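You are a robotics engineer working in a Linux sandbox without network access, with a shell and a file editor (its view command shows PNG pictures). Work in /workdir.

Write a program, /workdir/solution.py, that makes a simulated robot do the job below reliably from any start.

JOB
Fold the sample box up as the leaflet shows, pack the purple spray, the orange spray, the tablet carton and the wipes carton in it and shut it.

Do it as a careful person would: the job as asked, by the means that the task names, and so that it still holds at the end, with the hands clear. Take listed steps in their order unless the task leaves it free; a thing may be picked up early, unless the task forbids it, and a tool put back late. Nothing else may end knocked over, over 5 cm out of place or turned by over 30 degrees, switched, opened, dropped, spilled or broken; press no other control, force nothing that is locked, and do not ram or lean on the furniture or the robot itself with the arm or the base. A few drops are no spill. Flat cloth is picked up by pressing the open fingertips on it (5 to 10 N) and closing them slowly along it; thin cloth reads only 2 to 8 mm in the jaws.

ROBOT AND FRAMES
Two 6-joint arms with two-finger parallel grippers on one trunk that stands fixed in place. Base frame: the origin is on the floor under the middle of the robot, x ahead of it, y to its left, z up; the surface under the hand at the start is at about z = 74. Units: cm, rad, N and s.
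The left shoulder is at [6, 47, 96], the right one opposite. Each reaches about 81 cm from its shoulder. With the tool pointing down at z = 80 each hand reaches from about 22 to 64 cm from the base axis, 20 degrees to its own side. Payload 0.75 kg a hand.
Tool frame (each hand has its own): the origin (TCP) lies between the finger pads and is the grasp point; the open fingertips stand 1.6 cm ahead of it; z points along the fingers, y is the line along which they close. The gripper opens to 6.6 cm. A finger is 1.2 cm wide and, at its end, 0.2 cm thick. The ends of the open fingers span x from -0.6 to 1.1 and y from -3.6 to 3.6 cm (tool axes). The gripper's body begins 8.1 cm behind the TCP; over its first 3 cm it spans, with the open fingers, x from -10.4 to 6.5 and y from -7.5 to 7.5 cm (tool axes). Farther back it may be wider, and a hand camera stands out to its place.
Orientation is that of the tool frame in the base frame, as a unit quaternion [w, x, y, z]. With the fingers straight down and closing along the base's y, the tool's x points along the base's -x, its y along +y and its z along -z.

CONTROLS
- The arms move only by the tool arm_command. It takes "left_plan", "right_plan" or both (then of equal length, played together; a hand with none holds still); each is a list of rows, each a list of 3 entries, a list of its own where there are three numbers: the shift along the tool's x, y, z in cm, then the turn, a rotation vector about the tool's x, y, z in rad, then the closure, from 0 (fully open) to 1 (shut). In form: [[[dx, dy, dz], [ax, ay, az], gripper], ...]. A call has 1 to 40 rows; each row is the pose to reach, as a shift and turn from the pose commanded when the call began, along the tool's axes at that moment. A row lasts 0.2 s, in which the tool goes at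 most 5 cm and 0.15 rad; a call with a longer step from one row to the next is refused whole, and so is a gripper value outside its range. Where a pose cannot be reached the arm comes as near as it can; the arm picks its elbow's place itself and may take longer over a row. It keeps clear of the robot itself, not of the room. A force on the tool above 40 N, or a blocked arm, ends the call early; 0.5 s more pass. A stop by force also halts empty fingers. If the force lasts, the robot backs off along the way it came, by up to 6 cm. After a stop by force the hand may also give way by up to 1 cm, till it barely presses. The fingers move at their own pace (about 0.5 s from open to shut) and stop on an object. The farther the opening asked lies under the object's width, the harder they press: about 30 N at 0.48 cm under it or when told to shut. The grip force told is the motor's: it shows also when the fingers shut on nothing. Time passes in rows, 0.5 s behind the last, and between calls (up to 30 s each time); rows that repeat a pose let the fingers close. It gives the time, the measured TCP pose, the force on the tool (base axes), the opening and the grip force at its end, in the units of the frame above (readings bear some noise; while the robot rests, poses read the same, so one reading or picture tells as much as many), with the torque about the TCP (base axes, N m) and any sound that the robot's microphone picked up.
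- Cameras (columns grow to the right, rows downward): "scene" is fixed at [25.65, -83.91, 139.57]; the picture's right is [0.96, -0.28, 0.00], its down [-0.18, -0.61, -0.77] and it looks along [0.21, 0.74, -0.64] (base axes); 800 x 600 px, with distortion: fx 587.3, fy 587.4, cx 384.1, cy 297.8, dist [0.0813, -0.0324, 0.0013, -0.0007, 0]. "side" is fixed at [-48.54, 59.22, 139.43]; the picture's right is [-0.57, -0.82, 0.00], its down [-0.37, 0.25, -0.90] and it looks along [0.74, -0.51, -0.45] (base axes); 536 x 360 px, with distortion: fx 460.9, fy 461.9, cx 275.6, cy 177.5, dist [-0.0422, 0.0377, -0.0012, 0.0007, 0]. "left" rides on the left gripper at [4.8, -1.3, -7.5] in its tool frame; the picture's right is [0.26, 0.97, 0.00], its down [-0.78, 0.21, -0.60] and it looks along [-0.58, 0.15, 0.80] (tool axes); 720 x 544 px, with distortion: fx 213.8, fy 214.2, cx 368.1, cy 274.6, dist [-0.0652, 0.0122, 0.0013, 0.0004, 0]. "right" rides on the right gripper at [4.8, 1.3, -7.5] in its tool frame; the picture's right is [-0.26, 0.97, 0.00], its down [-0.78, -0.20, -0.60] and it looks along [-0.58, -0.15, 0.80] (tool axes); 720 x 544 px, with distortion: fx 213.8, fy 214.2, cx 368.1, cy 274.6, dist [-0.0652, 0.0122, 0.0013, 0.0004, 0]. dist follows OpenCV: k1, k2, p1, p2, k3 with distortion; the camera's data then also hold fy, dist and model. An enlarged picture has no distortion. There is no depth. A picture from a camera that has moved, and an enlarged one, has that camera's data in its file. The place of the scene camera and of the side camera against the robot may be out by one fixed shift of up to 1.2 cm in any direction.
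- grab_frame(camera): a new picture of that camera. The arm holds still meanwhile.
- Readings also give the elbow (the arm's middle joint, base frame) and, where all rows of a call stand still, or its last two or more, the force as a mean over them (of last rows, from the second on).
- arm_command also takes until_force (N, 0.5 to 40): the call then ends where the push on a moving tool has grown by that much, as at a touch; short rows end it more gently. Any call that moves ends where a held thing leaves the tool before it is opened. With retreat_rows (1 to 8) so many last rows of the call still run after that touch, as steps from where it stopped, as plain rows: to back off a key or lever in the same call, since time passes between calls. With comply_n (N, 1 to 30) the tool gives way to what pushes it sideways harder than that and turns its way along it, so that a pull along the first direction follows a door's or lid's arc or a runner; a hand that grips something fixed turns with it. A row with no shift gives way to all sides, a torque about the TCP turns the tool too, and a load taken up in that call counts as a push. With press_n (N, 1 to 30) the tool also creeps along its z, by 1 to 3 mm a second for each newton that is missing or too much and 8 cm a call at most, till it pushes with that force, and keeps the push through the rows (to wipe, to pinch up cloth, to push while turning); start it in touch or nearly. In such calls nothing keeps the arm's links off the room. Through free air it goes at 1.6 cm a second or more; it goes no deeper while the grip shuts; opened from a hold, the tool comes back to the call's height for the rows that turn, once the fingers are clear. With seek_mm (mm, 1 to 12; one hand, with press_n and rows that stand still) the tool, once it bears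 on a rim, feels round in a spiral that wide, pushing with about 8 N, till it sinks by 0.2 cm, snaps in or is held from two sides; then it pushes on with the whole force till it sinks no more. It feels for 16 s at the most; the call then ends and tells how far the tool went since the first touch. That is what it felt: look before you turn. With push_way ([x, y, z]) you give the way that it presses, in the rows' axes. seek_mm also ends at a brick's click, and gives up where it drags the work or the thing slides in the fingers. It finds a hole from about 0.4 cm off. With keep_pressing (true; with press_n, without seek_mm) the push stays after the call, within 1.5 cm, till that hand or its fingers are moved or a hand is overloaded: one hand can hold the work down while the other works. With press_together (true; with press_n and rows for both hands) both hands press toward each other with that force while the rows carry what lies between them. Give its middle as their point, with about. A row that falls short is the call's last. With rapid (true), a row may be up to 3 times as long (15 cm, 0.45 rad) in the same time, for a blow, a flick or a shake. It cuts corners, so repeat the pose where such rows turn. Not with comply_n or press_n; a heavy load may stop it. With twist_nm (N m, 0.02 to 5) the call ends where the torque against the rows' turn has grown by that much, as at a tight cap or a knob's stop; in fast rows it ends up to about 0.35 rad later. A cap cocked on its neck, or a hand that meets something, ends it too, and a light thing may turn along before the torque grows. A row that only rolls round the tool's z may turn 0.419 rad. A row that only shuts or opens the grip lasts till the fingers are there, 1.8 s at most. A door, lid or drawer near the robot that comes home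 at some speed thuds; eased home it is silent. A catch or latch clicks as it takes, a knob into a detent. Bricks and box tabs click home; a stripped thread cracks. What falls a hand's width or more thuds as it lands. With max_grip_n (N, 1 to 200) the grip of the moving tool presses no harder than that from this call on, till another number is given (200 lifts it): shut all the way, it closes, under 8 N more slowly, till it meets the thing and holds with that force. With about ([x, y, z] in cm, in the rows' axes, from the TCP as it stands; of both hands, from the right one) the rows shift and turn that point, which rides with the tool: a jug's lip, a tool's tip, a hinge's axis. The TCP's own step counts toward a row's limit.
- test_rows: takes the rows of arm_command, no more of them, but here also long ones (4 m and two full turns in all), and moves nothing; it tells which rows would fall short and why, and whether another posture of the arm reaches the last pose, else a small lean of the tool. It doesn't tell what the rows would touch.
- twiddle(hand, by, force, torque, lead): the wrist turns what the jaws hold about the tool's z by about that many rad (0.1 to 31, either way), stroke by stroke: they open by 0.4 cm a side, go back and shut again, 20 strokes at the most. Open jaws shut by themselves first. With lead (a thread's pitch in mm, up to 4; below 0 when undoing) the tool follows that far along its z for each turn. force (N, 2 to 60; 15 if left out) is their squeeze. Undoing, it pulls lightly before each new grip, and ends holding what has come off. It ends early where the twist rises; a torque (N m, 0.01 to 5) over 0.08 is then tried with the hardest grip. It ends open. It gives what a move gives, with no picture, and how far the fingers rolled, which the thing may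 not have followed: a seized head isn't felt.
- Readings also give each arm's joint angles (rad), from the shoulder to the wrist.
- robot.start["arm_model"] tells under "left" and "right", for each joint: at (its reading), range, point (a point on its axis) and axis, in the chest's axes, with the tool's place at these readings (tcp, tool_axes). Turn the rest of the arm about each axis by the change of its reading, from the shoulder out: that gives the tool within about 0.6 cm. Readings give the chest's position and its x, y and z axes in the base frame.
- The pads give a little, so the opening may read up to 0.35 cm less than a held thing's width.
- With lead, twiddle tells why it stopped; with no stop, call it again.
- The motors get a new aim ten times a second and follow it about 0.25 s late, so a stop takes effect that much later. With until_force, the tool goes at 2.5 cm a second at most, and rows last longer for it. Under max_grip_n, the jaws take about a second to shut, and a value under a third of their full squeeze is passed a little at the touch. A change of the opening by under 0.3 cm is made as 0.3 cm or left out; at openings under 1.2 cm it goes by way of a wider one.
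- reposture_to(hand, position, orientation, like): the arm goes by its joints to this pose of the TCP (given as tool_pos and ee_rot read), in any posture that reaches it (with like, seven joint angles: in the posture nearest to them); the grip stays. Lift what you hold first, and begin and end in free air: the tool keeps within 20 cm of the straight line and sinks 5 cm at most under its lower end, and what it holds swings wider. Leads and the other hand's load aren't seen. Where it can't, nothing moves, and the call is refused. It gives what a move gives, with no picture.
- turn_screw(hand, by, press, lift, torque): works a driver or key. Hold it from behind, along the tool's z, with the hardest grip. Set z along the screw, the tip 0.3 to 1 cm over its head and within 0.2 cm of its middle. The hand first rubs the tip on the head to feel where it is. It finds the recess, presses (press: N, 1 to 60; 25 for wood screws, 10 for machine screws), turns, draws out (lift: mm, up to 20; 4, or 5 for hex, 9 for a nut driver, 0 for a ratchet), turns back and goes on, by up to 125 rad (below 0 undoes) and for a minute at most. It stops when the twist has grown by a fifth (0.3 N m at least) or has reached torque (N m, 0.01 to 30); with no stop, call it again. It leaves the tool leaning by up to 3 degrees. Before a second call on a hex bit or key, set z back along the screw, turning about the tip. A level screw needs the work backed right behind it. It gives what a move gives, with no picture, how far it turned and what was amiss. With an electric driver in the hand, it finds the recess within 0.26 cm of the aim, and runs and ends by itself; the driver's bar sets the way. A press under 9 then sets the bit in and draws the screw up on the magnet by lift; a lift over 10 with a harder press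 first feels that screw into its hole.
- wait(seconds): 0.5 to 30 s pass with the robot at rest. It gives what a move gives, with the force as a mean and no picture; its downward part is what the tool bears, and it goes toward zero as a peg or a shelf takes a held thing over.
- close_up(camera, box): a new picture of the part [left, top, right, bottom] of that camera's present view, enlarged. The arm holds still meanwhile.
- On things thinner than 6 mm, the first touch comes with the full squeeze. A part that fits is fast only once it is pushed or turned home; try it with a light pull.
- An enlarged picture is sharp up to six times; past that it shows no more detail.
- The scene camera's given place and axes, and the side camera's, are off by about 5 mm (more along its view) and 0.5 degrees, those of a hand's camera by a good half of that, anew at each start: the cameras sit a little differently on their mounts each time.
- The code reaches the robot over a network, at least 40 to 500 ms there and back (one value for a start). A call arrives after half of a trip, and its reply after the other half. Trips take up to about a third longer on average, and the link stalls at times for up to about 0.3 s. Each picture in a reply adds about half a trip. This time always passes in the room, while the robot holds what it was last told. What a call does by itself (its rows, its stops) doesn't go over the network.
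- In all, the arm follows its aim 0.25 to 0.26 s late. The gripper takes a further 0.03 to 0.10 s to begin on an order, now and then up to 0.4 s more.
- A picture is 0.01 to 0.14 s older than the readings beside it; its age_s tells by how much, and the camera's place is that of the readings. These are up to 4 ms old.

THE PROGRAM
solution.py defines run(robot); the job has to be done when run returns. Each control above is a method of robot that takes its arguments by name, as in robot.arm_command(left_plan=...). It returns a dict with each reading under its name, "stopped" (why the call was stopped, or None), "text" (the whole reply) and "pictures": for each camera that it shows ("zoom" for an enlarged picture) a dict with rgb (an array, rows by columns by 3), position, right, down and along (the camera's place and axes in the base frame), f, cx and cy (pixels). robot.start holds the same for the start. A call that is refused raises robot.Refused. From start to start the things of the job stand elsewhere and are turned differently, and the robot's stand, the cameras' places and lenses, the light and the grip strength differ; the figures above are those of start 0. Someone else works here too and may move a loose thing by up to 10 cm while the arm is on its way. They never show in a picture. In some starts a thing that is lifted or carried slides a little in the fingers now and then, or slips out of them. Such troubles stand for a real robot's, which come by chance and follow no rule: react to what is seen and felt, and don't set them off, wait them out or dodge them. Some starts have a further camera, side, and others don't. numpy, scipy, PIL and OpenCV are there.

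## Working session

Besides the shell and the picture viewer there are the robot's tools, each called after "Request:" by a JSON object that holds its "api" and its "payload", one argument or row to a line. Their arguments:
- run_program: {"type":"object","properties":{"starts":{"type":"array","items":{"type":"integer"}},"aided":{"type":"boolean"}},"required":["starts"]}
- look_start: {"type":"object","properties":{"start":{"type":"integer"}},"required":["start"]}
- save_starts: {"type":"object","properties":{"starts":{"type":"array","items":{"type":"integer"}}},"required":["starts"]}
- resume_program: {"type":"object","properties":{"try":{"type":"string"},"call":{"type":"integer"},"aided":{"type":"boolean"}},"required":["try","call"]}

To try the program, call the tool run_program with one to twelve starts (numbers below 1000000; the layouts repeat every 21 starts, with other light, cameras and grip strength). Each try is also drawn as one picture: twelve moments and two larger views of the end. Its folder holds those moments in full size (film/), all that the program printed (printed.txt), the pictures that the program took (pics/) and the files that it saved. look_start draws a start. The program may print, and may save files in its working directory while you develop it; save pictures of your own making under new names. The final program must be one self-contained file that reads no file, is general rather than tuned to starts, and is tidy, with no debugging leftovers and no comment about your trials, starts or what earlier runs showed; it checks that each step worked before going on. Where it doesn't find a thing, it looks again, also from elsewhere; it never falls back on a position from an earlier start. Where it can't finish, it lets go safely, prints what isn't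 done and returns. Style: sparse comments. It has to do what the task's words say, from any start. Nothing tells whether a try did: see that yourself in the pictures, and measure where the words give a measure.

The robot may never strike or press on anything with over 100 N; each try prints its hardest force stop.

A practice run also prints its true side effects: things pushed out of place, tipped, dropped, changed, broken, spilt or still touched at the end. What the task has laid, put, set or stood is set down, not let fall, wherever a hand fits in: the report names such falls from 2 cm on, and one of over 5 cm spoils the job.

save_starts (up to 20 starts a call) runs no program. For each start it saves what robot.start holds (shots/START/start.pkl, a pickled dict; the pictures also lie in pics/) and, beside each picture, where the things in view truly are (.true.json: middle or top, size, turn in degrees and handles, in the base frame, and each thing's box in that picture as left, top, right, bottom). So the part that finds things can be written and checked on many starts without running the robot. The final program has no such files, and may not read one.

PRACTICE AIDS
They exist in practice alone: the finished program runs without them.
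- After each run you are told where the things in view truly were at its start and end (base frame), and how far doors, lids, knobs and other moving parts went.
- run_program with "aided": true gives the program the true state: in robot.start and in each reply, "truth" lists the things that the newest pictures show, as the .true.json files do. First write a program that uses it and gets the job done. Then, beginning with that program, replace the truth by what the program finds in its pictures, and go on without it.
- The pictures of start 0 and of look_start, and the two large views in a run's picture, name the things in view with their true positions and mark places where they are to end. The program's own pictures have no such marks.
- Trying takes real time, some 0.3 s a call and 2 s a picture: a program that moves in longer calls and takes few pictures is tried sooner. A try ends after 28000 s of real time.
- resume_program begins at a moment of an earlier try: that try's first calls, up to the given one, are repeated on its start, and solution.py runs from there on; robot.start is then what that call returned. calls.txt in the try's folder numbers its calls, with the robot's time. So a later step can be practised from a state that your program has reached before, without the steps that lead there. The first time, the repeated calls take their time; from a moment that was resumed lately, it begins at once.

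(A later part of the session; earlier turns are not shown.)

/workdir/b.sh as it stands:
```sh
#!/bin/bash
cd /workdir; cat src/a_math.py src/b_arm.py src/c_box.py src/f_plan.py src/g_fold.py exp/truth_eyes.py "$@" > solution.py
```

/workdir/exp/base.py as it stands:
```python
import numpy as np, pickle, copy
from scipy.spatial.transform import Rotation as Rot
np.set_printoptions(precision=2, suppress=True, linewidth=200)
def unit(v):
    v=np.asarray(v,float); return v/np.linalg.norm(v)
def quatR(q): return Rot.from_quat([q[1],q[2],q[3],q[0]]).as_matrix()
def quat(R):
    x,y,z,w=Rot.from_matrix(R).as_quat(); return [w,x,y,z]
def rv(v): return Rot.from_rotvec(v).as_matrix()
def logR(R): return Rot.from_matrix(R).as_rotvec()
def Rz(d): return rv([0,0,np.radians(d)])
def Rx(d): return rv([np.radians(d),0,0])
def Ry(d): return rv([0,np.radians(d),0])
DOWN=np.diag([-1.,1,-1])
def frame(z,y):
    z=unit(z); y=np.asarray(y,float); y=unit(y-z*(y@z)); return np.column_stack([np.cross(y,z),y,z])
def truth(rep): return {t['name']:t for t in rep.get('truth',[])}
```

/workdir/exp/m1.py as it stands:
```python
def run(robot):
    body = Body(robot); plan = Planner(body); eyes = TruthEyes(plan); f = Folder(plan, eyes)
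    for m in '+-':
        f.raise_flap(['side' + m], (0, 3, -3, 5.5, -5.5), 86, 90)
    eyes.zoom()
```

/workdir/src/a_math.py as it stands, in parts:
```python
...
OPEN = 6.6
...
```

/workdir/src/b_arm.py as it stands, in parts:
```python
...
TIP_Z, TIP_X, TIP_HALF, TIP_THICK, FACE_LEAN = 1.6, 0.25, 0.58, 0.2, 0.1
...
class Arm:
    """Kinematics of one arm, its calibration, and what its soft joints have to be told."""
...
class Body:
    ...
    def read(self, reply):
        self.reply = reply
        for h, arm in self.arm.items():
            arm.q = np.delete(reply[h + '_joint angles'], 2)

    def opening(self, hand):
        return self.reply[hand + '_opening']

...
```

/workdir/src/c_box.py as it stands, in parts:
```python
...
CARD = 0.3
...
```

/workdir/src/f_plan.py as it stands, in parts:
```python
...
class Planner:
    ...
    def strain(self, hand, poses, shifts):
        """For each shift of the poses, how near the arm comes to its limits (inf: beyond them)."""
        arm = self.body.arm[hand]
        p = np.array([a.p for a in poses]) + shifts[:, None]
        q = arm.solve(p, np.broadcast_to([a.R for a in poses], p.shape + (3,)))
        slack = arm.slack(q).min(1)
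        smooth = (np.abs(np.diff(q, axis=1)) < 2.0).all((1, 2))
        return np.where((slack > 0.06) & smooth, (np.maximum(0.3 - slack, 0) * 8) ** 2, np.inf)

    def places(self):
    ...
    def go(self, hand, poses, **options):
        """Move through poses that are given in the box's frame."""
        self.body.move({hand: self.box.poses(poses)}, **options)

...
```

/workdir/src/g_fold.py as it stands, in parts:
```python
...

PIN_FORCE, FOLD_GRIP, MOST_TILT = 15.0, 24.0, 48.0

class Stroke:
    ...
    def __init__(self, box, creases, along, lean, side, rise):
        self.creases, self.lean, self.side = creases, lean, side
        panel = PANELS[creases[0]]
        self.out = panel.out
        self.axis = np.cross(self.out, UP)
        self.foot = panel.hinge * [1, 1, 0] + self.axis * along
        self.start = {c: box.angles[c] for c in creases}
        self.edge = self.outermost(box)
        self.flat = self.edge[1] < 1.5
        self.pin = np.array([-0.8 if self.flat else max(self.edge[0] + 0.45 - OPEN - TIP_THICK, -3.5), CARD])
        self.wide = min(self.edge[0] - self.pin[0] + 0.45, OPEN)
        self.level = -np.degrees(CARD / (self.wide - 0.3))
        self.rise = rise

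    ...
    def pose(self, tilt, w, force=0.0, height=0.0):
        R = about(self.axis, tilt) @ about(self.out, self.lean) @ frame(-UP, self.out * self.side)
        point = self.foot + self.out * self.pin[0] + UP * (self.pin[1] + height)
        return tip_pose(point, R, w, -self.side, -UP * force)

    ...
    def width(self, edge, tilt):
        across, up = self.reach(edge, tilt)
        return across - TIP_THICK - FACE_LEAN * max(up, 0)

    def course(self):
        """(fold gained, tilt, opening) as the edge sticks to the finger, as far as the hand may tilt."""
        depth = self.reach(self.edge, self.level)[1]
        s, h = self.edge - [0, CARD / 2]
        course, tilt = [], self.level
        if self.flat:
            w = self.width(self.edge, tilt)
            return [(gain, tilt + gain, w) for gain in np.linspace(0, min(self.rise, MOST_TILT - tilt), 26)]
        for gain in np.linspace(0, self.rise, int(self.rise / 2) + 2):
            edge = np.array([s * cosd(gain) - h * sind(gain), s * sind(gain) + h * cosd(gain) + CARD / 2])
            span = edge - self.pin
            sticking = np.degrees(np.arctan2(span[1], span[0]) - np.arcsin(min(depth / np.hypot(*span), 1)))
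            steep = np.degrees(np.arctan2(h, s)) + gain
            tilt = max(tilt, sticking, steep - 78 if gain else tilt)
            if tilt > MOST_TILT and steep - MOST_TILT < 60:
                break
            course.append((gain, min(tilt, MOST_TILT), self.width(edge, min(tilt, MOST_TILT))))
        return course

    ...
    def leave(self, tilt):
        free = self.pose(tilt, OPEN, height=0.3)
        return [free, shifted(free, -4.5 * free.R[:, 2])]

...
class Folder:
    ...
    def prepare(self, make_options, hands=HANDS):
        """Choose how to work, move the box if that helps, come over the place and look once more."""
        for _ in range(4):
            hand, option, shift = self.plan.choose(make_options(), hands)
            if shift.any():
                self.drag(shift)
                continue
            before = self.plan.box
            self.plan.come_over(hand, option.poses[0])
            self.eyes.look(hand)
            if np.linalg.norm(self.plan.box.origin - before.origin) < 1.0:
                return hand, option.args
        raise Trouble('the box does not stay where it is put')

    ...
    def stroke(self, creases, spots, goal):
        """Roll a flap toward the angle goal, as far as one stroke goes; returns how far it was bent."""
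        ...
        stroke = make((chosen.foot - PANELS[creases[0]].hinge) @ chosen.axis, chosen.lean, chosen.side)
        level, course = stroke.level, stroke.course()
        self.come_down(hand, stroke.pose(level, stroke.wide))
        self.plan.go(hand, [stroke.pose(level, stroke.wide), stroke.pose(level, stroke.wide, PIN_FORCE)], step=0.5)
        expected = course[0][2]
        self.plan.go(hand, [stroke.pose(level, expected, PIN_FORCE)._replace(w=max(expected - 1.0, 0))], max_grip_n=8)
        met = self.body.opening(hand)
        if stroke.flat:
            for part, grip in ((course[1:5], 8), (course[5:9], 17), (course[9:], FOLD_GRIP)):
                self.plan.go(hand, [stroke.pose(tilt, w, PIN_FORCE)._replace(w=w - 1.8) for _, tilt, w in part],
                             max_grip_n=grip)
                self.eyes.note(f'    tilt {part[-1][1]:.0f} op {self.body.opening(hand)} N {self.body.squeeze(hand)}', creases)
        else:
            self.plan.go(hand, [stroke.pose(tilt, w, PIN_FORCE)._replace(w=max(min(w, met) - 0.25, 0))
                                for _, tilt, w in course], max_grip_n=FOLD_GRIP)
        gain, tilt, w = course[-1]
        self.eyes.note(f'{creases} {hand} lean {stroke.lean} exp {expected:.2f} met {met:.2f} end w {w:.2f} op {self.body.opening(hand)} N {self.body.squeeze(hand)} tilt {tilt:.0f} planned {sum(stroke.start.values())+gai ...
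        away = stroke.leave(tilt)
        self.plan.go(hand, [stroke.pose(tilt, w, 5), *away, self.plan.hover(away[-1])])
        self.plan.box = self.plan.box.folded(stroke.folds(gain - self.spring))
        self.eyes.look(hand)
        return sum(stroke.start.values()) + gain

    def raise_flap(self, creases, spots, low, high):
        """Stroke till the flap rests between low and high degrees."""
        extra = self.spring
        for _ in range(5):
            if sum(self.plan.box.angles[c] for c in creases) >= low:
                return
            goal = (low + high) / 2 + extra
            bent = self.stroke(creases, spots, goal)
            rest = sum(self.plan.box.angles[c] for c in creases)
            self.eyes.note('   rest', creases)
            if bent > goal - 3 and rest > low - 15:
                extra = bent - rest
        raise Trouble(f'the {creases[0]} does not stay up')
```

Request:
{"api": "run_program", "payload": {
  "starts": [9],
  "aided": true
}}

```text
start 9: the program ran to its end; ended at 60 s after 48 calls; force stops 0; side effects: none; picture: runs/023_start9/film.png
truly, at the start (base frame, cm): sample box middle [38.3, -8.9, 74.1], turned 176.0 degrees; purple spray middle [27.6, 26.2, 76.1], turned -92.0 degrees; sample box inside top [38.3, -9.1, 74.3], turned 176.0 degrees; orange spray middle [27.4, 19.8, 76.1], turned -92.0 degrees; tablet carton middle [50.3, 14.1, 75.1], turned 4.0 degrees; wipes carton middle [51.7, 25.2, 75.0], turned 37.0 degrees; bottle rest middle [27.4, 23.0, 74.6], turned -92.0 degrees; sample box right side middle [26.3, -8.1, 74.1], turned to 0.0 degrees (shut 90.0, open 0.0); sample box right front ear middle [27.0, 2.6, 74.1], turned to -0.0 degrees (shut 90.0, open 0.0);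 sample box inner wall middle [39.4, 7.0, 74.1], turned to 0.0 degrees (shut 90.0, open 0.0); sample box right back ear middle [25.6, -18.6, 74.1], turned to 0.0 degrees (shut 90.0, open 0.0); sample box front wall middle [39.0, 1.6, 74.1], turned to -0.0 degrees (shut 90.0, open 0.0); sample box wall top middle [39.2, 4.4, 74.1], turned to -0.0 degrees (shut 90.0, open 0.0); sample box back wall middle [37.6, -19.5, 74.1], turned to -0.0 degrees (shut 90.0, open 0.0); sample box left side middle [50.3, -9.7, 74.1], turned to 0.0 degrees (shut 90.0, open 0.0); sample box right lid wing middle [25.9, -29.1, 74.1], turned to 0.0 degrees (shut 90.0, open 0.0)
truly, at the end (base frame, cm): sample box middle [37.7, -8.8, 74.2], turned 176.0 degrees; purple spray middle [27.6, 26.2, 76.1], turned -92.0 degrees; sample box inside top [37.7, -8.9, 74.3], turned 176.0 degrees; orange spray middle [27.4, 19.8, 76.1], turned -92.0 degrees; tablet carton middle [50.3, 14.1, 75.1], turned 4.0 degrees; wipes carton middle [51.7, 25.2, 75.0], turned 37.0 degrees; sample box left side middle [49.8, -9.6, 74.2], turned to 0.0 degrees (shut 90.0, open 0.0); sample box left back ear middle [49.1, -20.1, 74.2], turned to 0.1 degrees (shut 90.0, open 0.0); sample box back wall middle [37.0, -19.3, 74.2], turned to -0.0 degrees (shut 90.0, open 0.0); sample box left front ear middle [50.5, 1.1, 74.2], turned to 0.0 degrees (shut 90.0, open 0.0); sample box left lid wing middle [47.3, -30.4, 74.2], turned to 0.0 degrees (shut 90.0, open 0.0); sample box front wall middle [38.5, 1.8, 74.2], turned to 0.0 degrees (shut 90.0, open 0.0); sample box lid middle [36.3, -29.4, 74.1], turned to 0.0 degrees (shut 90.0, open 0.0); sample box wall top middle [38.7, 4.5, 74.2], turned to -0.0 degrees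 (shut 90.0, open 0.0); sample box inner wall middle [38.8, 7.2, 74.2], turned to -0.0 degrees (shut 90.0, open 0.0); sample box right side middle [25.7, -8.0, 74.1], turned to -0.0 degrees (shut 90.0, open 0.0)
truly, parts that move: sample box right side turns from 90 (shut) to 0 (open) degrees: 0 at the start, 0 to 0 on the way, -0 at the end; sample box right front ear turns from 90 (shut) to 0 (open) degrees: -0 at the start, -0 to -0 on the way, -0 at the end; sample box inner wall turns from 90 (shut) to 0 (open) degrees: 0 at the start, 0 to 0 on the way, -0 at the end; sample box right back ear turns from 90 (shut) to 0 (open) degrees: 0 at the start, 0 to 0 on the way, 0 at the end; sample box front wall turns from 90 (shut) to 0 (open) degrees: -0 at the start, -0 to 0.1 on the way, 0 at the end; sample box wall top turns from 90 (shut) to 0 (open) degrees: -0 at the start, -0 to -0 on the way, -0 at the end; sample box back wall turns from 90 (shut) to 0 (open) degrees: -0 at the start, -0 to -0 on the way, -0 at the end; sample box left side turns from 90 (shut) to 0 (open) degrees: 0 at the start, 0 to 1.8 on the way, 0 at the end
-- 4.62
pushed true -0.0 op 4.74 N 1.9 F [27. 16. -2.] [9.74 0.51] [14.46  0.06] 38.2
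sunk true 1.8 op 4.7 N 0.4 F [20. 11. 12.] [9.77 0.32] [14.47  0.35] 38.1
12N true 1.8 op 4.66 N 9.7 F [ 5.  2. 12.] [9.74 0.29] [14.4   0.34] 38.1
4 true -0.0 op 3.0 N 1.2 F [13.  9. 13.] [10.06  0.27] [13.06  0.46] 38.1
(38.1,-8.9,-4) 
-- 4.75
pushed true -0.0 op 4.85 N 1.3 F [26. 14. -2.] [9.61 0.41] [14.44 -0.05] 37.9
sunk true 1.5 op 4.81 N 0.0 F [18. 11. 11.] [9.61 0.3 ] [14.42  0.34] 37.8
12N true 1.5 op 4.77 N 9.9 F [ 4.  1. 11.] [9.57 0.26] [14.34  0.33] 37.8
4 true 0.0 op 3.03 N 0.5 F [14. 10. 13.] [10.02  0.31] [13.04  0.52] 37.9
(37.9,-8.8,-4) 
-- 4.5
pushed true -0.0 op 4.66 N 1.3 F [26. 16. -0.] [9.82 0.41] [14.46 -0.04] 37.6
sunk true 1.0 op 4.62 N 0.3 F [19. 11. 13.] [9.8  0.27] [14.41  0.32] 37.6
12N true 0.0 op 2.92 N 1.2 F [ 6.  4. 15.] [9.97 0.32] [12.89  0.34] 37.8
4 true 0.0 op 2.89 N 0.1 F [16. 11. 13.] [9.95 0.29] [12.84  0.49] 37.8
(37.7,-8.8,-4)
```

```bash
cd /workdir && python3 - <<'EOF'
s=open('src/f_plan.py').read()
s=s.replace("""        return np.where((slack > 0.06) & smooth, (np.maximum(0.3 - slack, 0) * 8) ** 2, np.inf)
""","""        span = (Arm.UPPER + Arm.FORE) * np.cos((q[..., 2] - Arm.CRANK) / 2)
        span = np.maximum(span[:, 1:-1].max(1), span.max(1) - 1.5)
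        cost = (np.maximum(0.25 - slack, 0) * 6) ** 2 + (np.maximum(span - 50, 0) / 4) ** 2
        return np.where((slack > 0.06) & smooth & (span < 57), cost, np.inf)
""")
open('src/f_plan.py','w').write(s)
s=open('src/g_fold.py').read()
s=s.replace("PIN_FORCE, FOLD_GRIP, MOST_TILT = 15.0, 24.0, 48.0","PIN_FORCE, FOLD_GRIP, MOST_TILT = 25.0, 20.0, 46.0")
s=s.replace("""        self.pin = np.array([-0.8 if self.flat else max(self.edge[0] + 0.45 - OPEN - TIP_THICK, -3.5), CARD])
        self.wide = min(self.edge[0] - self.pin[0] + 0.45, OPEN)
        self.level = -np.degrees(CARD / (self.wide - 0.3))
""","""        self.pin = np.array([max(self.edge[0] + 0.45 - OPEN - TIP_THICK, -3.5), CARD])
        self.wide = OPEN
        self.level = -np.degrees(CARD / 6.0)
""")
s=s.replace("""        if self.flat:
            w = self.width(self.edge, tilt)
            return [(gain, tilt + gain, w) for gain in np.linspace(0, min(self.rise, MOST_TILT - tilt), 26)]
""","")
s=s.replace("((course[1:5], 8), (course[5:9], 17), (course[9:], FOLD_GRIP))","((course[1:4], 9), (course[4:8], 15), (course[8:14], FOLD_GRIP), (course[14:20], FOLD_GRIP), (course[20:], FOLD_GRIP))")
s=s.replace("w=w - 1.8","w=w - 1.3")
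s=s.replace("""        self.plan.go(hand, [stroke.pose(tilt, w, 5), *away""","""        self.plan.go(hand, [stroke.pose(tilt, self.body.opening(hand), height=0.2), *away""")
s=s.replace("""        free = self.pose(tilt, OPEN, height=0.3)""","""        free = self.pose(tilt, OPEN, height=0.6)""")
s=s.replace("""        gain, tilt, w = course[-1]
""","""        gain, tilt, w = course[-1]
        self.body.arm[hand].want = self.body.arm[hand].want._replace(w=self.body.opening(hand))
""")
s=s.replace("for _ in range(5):","for _ in range(4):")
open('src/g_fold.py','w').write(s)
EOF
./b.sh exp/m1.py; python3 mock.py 9 | grep side.\'
```

```text
['side+'] right lean 0 exp 6.16 met 5.16 end w 5.40 op 4.096391670472864 N 0 tilt 46 planned 63 F [0, 0, 0] | (34.3,-8.6,-4) side+=0
['side+'] right lean 0 exp 5.68 met 4.68 end w 2.72 op 2.472278111927375 N 0 tilt 31 planned 110 F [0, 0, 0] | (34.3,-8.6,-4) side+=41
['side-'] right lean -12 exp 6.16 met 5.16 end w 5.40 op 4.096391670472864 N 0 tilt 46 planned 63 F [0, 0, 0] | (37.3,-8.8,-4) side-=0
['side-'] right lean 0 exp 5.68 met 4.68 end w 2.72 op 2.472278111927375 N 0 tilt 31 planned 110 F [0, 0, 0] | (37.3,-8.8,-4) side-=41
```

```bash
cd /workdir && ls && wc -l src/*.py exp/*.py
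```

```text
b.sh
build.sh
exp
mock.py
pics
runs
shots
solution.py
src
start0
tmp
tools_montage.py
   54 src/a_math.py
  183 src/b_arm.py
  139 src/c_box.py
  135 src/f_plan.py
  177 src/g_fold.py
   17 exp/base.py
   81 exp/bot.py
   18 exp/e1.py
   25 exp/e10.py
    8 exp/e11.py
   27 exp/e12.py
   10 exp/e13.py
   23 exp/e2.py
   22 exp/e3.py
   26 exp/e4.py
   23 exp/e5.py
   14 exp/e6.py
   20 exp/e7.py
   18 exp/e8.py
   27 exp/e9.py
   31 exp/kin.py
    5 exp/m1.py
   24 exp/m2.py
   22 exp/m3.py
   29 exp/truth_eyes.py
 1158 total
```

```bash
cd /workdir && cat src/a_math.py src/b_arm.py src/c_box.py
```

```text
import itertools
from collections import namedtuple

import cv2
import numpy as np
from scipy.optimize import least_squares
from scipy.spatial import ConvexHull
from scipy.spatial.transform import Rotation

HANDS = ('left', 'right')
TABLE = 74.0
OPEN = 6.6
EX, EY, UP = np.eye(3)


class Trouble(Exception):
    """A step cannot be done as planned."""


def unit(v):
    v = np.asarray(v, float)
    return v / np.linalg.norm(v)


def turn(vector):
    return cv2.Rodrigues(np.asarray(vector, float))[0]


def about(axis, degrees):
    return turn(np.asarray(axis, float) * np.radians(degrees))


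def rotvec(R):
    return Rotation.from_matrix(R).as_rotvec()


def frame(z, y):
    z = unit(z)
    y = unit(y - z * (y @ z))
    return np.column_stack([np.cross(y, z), y, z])


def sind(a):
    return np.sin(np.radians(a))


def cosd(a):
    return np.cos(np.radians(a))


def wrap(degrees, period=360):
    return (degrees + period / 2) % period - period / 2


# ---------------------------------------------------------------- arms

Pose = namedtuple('Pose', 'p R w push', defaults=(OPEN, (0, 0, 0)))
TIP_Z, TIP_X, TIP_HALF, TIP_THICK, FACE_LEAN = 1.6, 0.25, 0.58, 0.2, 0.1


def tip_pose(point, R, w, side=0, push=(0, 0, 0)):
    """Pose that puts the lowest corner of a fingertip (side -1 or 1; 0: between them) at point."""
    x = TIP_X - TIP_HALF * np.clip(R[2, 0] / 0.05, -1, 1)
    return Pose(point - R @ [x, side * (w / 2 + TIP_THICK), TIP_Z], R, w, push)


def blend(a, b, f):
    return Pose(a.p + (b.p - a.p) * f, a.R @ turn(rotvec(a.R.T @ b.R) * f), a.w + (b.w - a.w) * f,
                np.add(a.push, np.subtract(b.push, a.push) * f))


def between(start, way, step, swing):
    """The poses of way with as many put between that no step is longer than step and swing."""
    rows = []
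    for goal in way:
        n = max(np.linalg.norm(goal.p - start.p) / step, np.linalg.norm(rotvec(start.R.T @ goal.R)) / swing,
                np.linalg.norm(np.subtract(goal.push, start.push)) / 7, abs(goal.w - start.w) / 1.5, 1)
        n = int(np.ceil(n - 1e-6))
        rows += [blend(start, goal, (i + 1) / n) for i in range(n)]
        start = goal
    return rows


class Arm:
    """Kinematics of one arm, its calibration, and what its soft joints have to be told."""
    UPPER, CRANK, FORE, HAND = np.hypot(30, 6), np.arctan2(6, 30), 30.0, 20.0
    LOW = np.array([-3.054, -1.815, 0.035, -3.054, -1.832, -3.054])
    HIGH = np.array([3.054, 1.221, 3.106, 3.054, 2.199, 3.054])
    PLAY = np.array([2.5, 18, 8.3, 3.3, 4.8, 3.8]) / 1000
    STIFF = np.array([300, 200, 420, 90, 140, 20])

    def __init__(self, hand):
        self.hand = hand
        self.side = 1 if hand == 'left' else -1
        self.base = np.array([6.0, 47.0 * self.side, 96.0])
        self.sign = np.array([-self.side, 1, 1, -self.side, 1, -self.side])
        self.calibrate(np.zeros(12))
        self.q = self.goal = self.want = self.told = None
        self.lag, self.bias = np.zeros(6), np.zeros(6)

    def calibrate(self, errors):
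        """errors: joint offsets (rad), shift (cm) and tilt (rad) of the arm's foot."""
        self.offsets, self.shift, self.tilt = errors[:6], errors[6:9], turn(errors[9:12])

    def chain(self, q):
        a = q * self.sign
        R1 = turn(UP * a[0])
        elbow = self.base + R1 @ [np.sin(a[1] + self.CRANK), 0, np.cos(a[1] + self.CRANK)] * self.UPPER
        R3 = R1 @ turn(EY * (a[1] + a[2]))
        wrist = elbow + R3[:, 2] * self.FORE
        R4 = R3 @ turn(UP * a[3])
        R = R4 @ turn(EY * a[4]) @ turn(UP * a[5])
        axes = np.array([UP, R1[:, 1], R1[:, 1], R3[:, 2], R4[:, 1], R[:, 2]]) * self.sign[:, None]
        return wrist + R[:, 2] * self.HAND, R, axes, np.array([self.base, self.base, elbow, wrist, wrist, wrist])

    def place(self, q):
        """Where the tool truly is at these joint readings."""
        p, R = self.chain(q + self.offsets)[:2]
        return self.base + self.shift + self.tilt @ (p - self.base), self.tilt @ R

    def solve(self, p, R):
        """Joint readings that truly put the tool there (nan out of reach); takes stacks of poses."""
        R = self.tilt.T @ R
        x, y, z = np.moveaxis((p - self.shift - self.base) @ self.tilt - R[..., 2] * self.HAND, -1, 0)
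        c = (x * x + y * y + z * z - self.UPPER ** 2 - self.FORE ** 2) / (2 * self.UPPER * self.FORE)
        bend, waist = np.arccos(np.where(np.abs(c) <= 1, c, np.nan)), np.arctan2(y, x)
        rise = np.arctan2(np.hypot(x, y), z) - np.arctan2(self.FORE * np.sin(bend), self.UPPER + self.FORE * c)
        cw, sw, cf, sf = np.cos(waist), np.sin(waist), np.cos(rise + bend), np.sin(rise + bend)
        forearm = np.stack([cw * cf, sw * cf, -sf, -sw, cw, 0 * cw, cw * sf, sw * sf, cf], -1)
        M = forearm.reshape(x.shape + (3, 3)) @ R
        q = [waist, rise - self.CRANK, bend + self.CRANK, np.arctan2(M[..., 1, 2], M[..., 0, 2]),
             np.arccos(np.clip(M[..., 2, 2], -1, 1)), np.arctan2(M[..., 2, 1], -M[..., 2, 0])]
        return np.stack(q, -1) * self.sign - self.offsets

    def slack(self, q):
        """How far (rad) the joints are from their stops and from a straight wrist."""
        room = np.minimum(np.minimum(q - self.LOW, self.HIGH - q).min(-1), q[..., 4] - 0.3)
        return np.nan_to_num(room, nan=-1.0)

    def sag(self, q):
        _, R, axes, _ = self.chain(q)
        hand = axes @ np.cross(UP, R[:, 2])
        upper, fore = np.sin(q[1] + self.CRANK), np.sin(q[1] + q[2])
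        return np.array([0, 21 * upper + 12.5 * fore, 5.5 * fore, 8 * hand[3], 5 * hand[4], 0]) / 1000

    def aim(self, pose):
        """The pose to command next, allowing for sag, friction and the push that is wanted."""
        q = self.solve(pose.p, pose.R)
        if self.slack(q) < 0:
            raise Trouble(f'the {self.hand} arm cannot reach {np.round(pose.p)}')
        p, R, axes, points = self.chain(q)
        q = q + np.cross(axes, p + R[:, 2] * TIP_Z - points) @ pose.push / 100 / self.STIFF
        moving = np.abs(q - self.goal) > 0.001
        self.lag[moving] = np.sign(q - self.goal)[moving]
        self.goal[moving] = q[moving]
        self.want = pose
        return self.chain(self.goal - self.sag(q) - self.bias + self.PLAY * self.lag)[:2]


class Body:
    """Both arms and the calls that move them."""

    def __init__(self, robot):
        self.robot = robot
        self.arm = {h: Arm(h) for h in HANDS}
        self.read(robot.start)

    def read(self, reply):
        self.reply = reply
        for h, arm in self.arm.items():
            arm.q = np.delete(reply[h + '_joint angles'], 2)

    def opening(self, hand):
        return self.reply[hand + '_opening']

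    def squeeze(self, hand):
        return self.reply[hand + '_finger_force']

    def pose(self, hand):
        return Pose(*self.arm[hand].place(self.arm[hand].q), self.opening(hand))

    def rezero(self, hand):
        """Command an absolute pose at the arm's present place, since rows count from the last command."""
        arm = self.arm[hand]
        q = np.clip(arm.q - arm.sag(arm.q), arm.LOW + 0.005, arm.HIGH - 0.005)
        p, R = arm.chain(q)[:2]
        try:
            self.read(self.robot.reposture_to(
                hand=hand, position=p.tolist(), like=np.insert(q, 2, 0).tolist(),
                orientation=np.roll(Rotation.from_matrix(R).as_quat(), 1).tolist()))
        except self.robot.Refused:
            pass
        w = arm.want.w if arm.want else self.opening(hand)
        arm.told, arm.goal, arm.want = (p, R), arm.q.copy(), self.pose(hand)._replace(w=w)
        arm.lag, arm.bias = np.clip((q + arm.sag(q) - arm.q) / arm.PLAY, -1, 1), np.zeros(6)

    def move(self, ways, step=2.0, swing=0.09, **options):
        """Take each hand through its list of poses."""
        for h in ways:
            if self.arm[h].told is None:
                self.rezero(h)
        rows = {h: between(self.arm[h].want, way, step, swing) for h, way in ways.items()}
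        count = max(map(len, rows.values()))
        try:
            aims = {h: [(*self.arm[h].aim(r), r.w) for r in rows[h] + rows[h][-1:] * (count - len(rows[h]))]
                    for h in ways}
            for i in range(0, count, 40):
                self.send({h: aims[h][i:i + 40] for h in ways}, options)
        except Trouble:
            for h in ways:
                self.arm[h].told = None
            raise

    def send(self, aims, options):
        plans = {}
        for h, rows in aims.items():
            p0, R0 = self.arm[h].told
            plans[h + '_plan'] = [[(R0.T @ (p - p0)).tolist(), rotvec(R0.T @ R).tolist(),
                                   float(np.clip(1 - w / OPEN, 0, 1))] for p, R, w in rows]
        try:
            verdict = self.robot.test_rows(**plans)
            if any('fall short' in key for key in verdict):
                raise Trouble('a move would fall short: ' + verdict['text'])
            self.read(self.robot.arm_command(**plans, **options))
        except self.robot.Refused as why:
            raise Trouble(f'a move was refused: {why}')
        if self.reply['stopped']:
            raise Trouble(f"a move was stopped: {self.reply['stopped']}")
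        for h, rows in aims.items():
            self.arm[h].told = rows[-1][:2]

    def trim(self, hand):
        """Learn by how much the joints have missed their goal in free air."""
        arm = self.arm[hand]
        arm.bias += np.clip(arm.q - arm.goal, -0.015, 0.015)


# ---------------------------------------------------------------- the box and the hand as shapes

CARD = 0.3
Panel = namedtuple('Panel', 'parent hinge out outline')


def box_panels():
    """The blank, laid flat: +y is the front, -y the lid; '+' names the side at +x."""
    def whole(half):
        return half + [(-x, y) for x, y in half[::-1]]

    spec = {
        'floor': (None, (0, 0), (0, 0), whole([(9.65, -8.15), (9.65, 8.15)])),
        'front': ('floor', (0, 8.15), (0, 1), whole([(9.7, 8.15), (9.7, 12.95)])),
        'rim': ('front', (0, 12.95), (0, 1), whole([(9.35, 12.95), (9.3, 13.64)])),
        'inner': ('rim', (0, 13.64), (0, 1), whole([(9.3, 13.64), (9.0, 18.2), (6.9, 18.2), (6.8, 18.48),
                                                    (3.8, 18.48), (3.67, 18.2)])),
        'back': ('floor', (0, -8.15), (0, -1), whole([(9.7, -8.15), (9.7, -12.98)])),
        'lid': ('back', (0, -12.98), (0, -1), whole([(9.18, -12.98), (9.18, -28.3)])),
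        'flap': ('lid', (0, -28.3), (0, -1), whole([(8.65, -28.3), (7.5, -32.25)])),
    }
    paired = {
        'side': ('floor', (9.65, 0), (1, 0), [(9.65, -7.83), (14.42, -7.83), (14.42, 7.83), (9.65, 7.83)]),
        'fore ear': ('side', (12, 7.83), (0, 1), [(9.9, 7.83), (14.2, 7.83), (14.2, 11.7), (13.2, 13.72), (9.9, 13.72)]),
        'rear ear': ('side', (12, -7.83), (0, -1),
                     [(9.9, -7.83), (14.2, -7.83), (14.2, -11.45), (13.2, -13.4), (9.9, -13.4)]),
        'wing': ('lid', (9.18, -22), (1, 0), [(9.18, -13.0), (11.5, -15.3), (13.1, -18), (13.1, -26.1), (9.18, -27.6)]),
    }
    for name, (parent, hinge, out, outline) in paired.items():
        for mark, m in (('+', (1, 1)), ('-', (-1, 1))):
            spec[name + mark] = (parent + mark * (parent == 'side'), np.multiply(hinge, m), np.multiply(out, m),
                                 np.multiply(outline, m))
    panels = {}
    for name, (parent, hinge, out, outline) in spec.items():
        outline = np.array(outline, float)
        if cv2.contourArea(outline.astype('f4'), True) < 0:
            outline = outline[::-1]
        panels[name] = Panel(parent, np.array([*hinge, CARD / 2]), np.array([*out, 0.0]),
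                             np.column_stack([outline, np.full(len(outline), CARD / 2)]))
    return panels


def panel_points(panel):
    corners = panel.outline
    points = [np.linspace(a, b, int(np.linalg.norm(b - a) / 0.5) + 1, endpoint=False)
              for a, b in zip(corners, np.roll(corners, -1, 0))]
    low, high = corners.min(0), corners.max(0)
    inside = [(x, y, CARD / 2) for x in np.arange(low[0] + 1, high[0], 1.2) for y in np.arange(low[1] + 1, high[1], 1.2)
              if cv2.pointPolygonTest(corners[:, :2].astype('f4'), (x, y), False) > 0]
    return np.vstack(points + [np.reshape(inside, (-1, 3))])


PANELS = box_panels()
PANEL_POINTS = {name: panel_points(panel) for name, panel in PANELS.items()}
CREASES = [name for name in PANELS if name != 'floor']


def panel_frames(angles):
    """For each panel (R, t) from the flat blank into the box's frame."""
    frames = {'floor': (np.eye(3), np.zeros(3))}
    for name in CREASES:
        panel = PANELS[name]
        R, t = frames[panel.parent]
        fold = about(np.cross(panel.out, UP), angles[name])
        frames[name] = (R @ fold, R @ (panel.hinge - fold @ panel.hinge) + t)
    return frames


class Box:
    """Where the box stands and how far each crease is folded (degrees)."""

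    def __init__(self, x, y, yaw, angles=None):
        self.x, self.y, self.yaw = x, y, yaw
        self.angles = dict(angles or dict.fromkeys(CREASES, 0.0))

    @property
    def origin(self):
        return np.array([self.x, self.y, TABLE])

    @property
    def R(self):
        return about(UP, self.yaw)

    def world(self, points):
        return np.asarray(points) @ self.R.T + self.origin

    def local(self, points):
        return (np.asarray(points) - self.origin) @ self.R

    def poses(self, poses):
        R = self.R
        return [Pose(R @ a.p + self.origin, R @ a.R, a.w, R @ a.push) for a in poses]

    def folded(self, change):
        return Box(self.x, self.y, self.yaw, {**self.angles, **change})

    def points(self, names=PANELS):
        frames = panel_frames(self.angles)
        return np.vstack([PANEL_POINTS[n] @ frames[n][0].T + frames[n][1] for n in names])

    def at(self, name, flat):
        R, t = panel_frames(self.angles)[name]
        return np.asarray(flat) @ R.T + t


def block(xs, ys, zs):
    return np.array(list(itertools.product(xs, ys, zs)), float)


FINGER = np.vstack([block((TIP_X - TIP_HALF, TIP_X + TIP_HALF), (0, TIP_THICK), (TIP_Z,)),
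                    block((-2.6, 2.4), (0.55, 2.45), (-3.8,)), block((-2.95, 2.85), (0.7, 2.7), (-5.3,)),
                    block((-2.0, 2.0), (0.9, 2.8), (-7.8,))])
HOUSING = [block((-1.9, 1.9), (-7.6, 7.6), (-7.7, -10.3)), block((-3.4, 3.4), (-7.6, 7.6), (-9.8, -10.3)),
           block((1.8, 6.5), (-2.7, 2.7), (-7.3, -9.9)), block((-4.2, 3.2), (-3.6, 3.6), (-9.0, -23.0)),
           np.vstack([block((-10.2,), (-2.4, 2.4), (-9.8,)), block((-11.4,), (-2.4, 2.4), (-12.2,)),
                      block((-7.4, -4.0), (-2.4, 2.4), (-14.2,)), block((-4.0,), (-2.4, 2.4), (-11.5,))])]
FINGER_FACES = ConvexHull(FINGER).equations
HOUSING_FACES = [ConvexHull(part).equations for part in HOUSING]
HOUSING_POINTS = np.vstack(HOUSING)


def finger_corners(w):
    one = FINGER + [0, w / 2, 0]
    return np.vstack([one, one * [1, -1, 1]])


def finger_gap(pose, points):
    """About how far the nearest of the points is from the fingers (below 0: inside)."""
    local = (points - pose.p) @ pose.R
    local[:, 1] = np.abs(local[:, 1]) - pose.w / 2
    return (local @ FINGER_FACES[:, :3].T + FINGER_FACES[:, 3]).max(1).min(initial=99)


def housing_gap(pose, points):
    local = (points - pose.p) @ pose.R
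    local = local[(local[:, 2] < -2) & (np.abs(local[:, :2]) < 16).all(1)]
    return min((local @ faces[:, :3].T + faces[:, 3]).max(1).min(initial=99) for faces in HOUSING_FACES)
```

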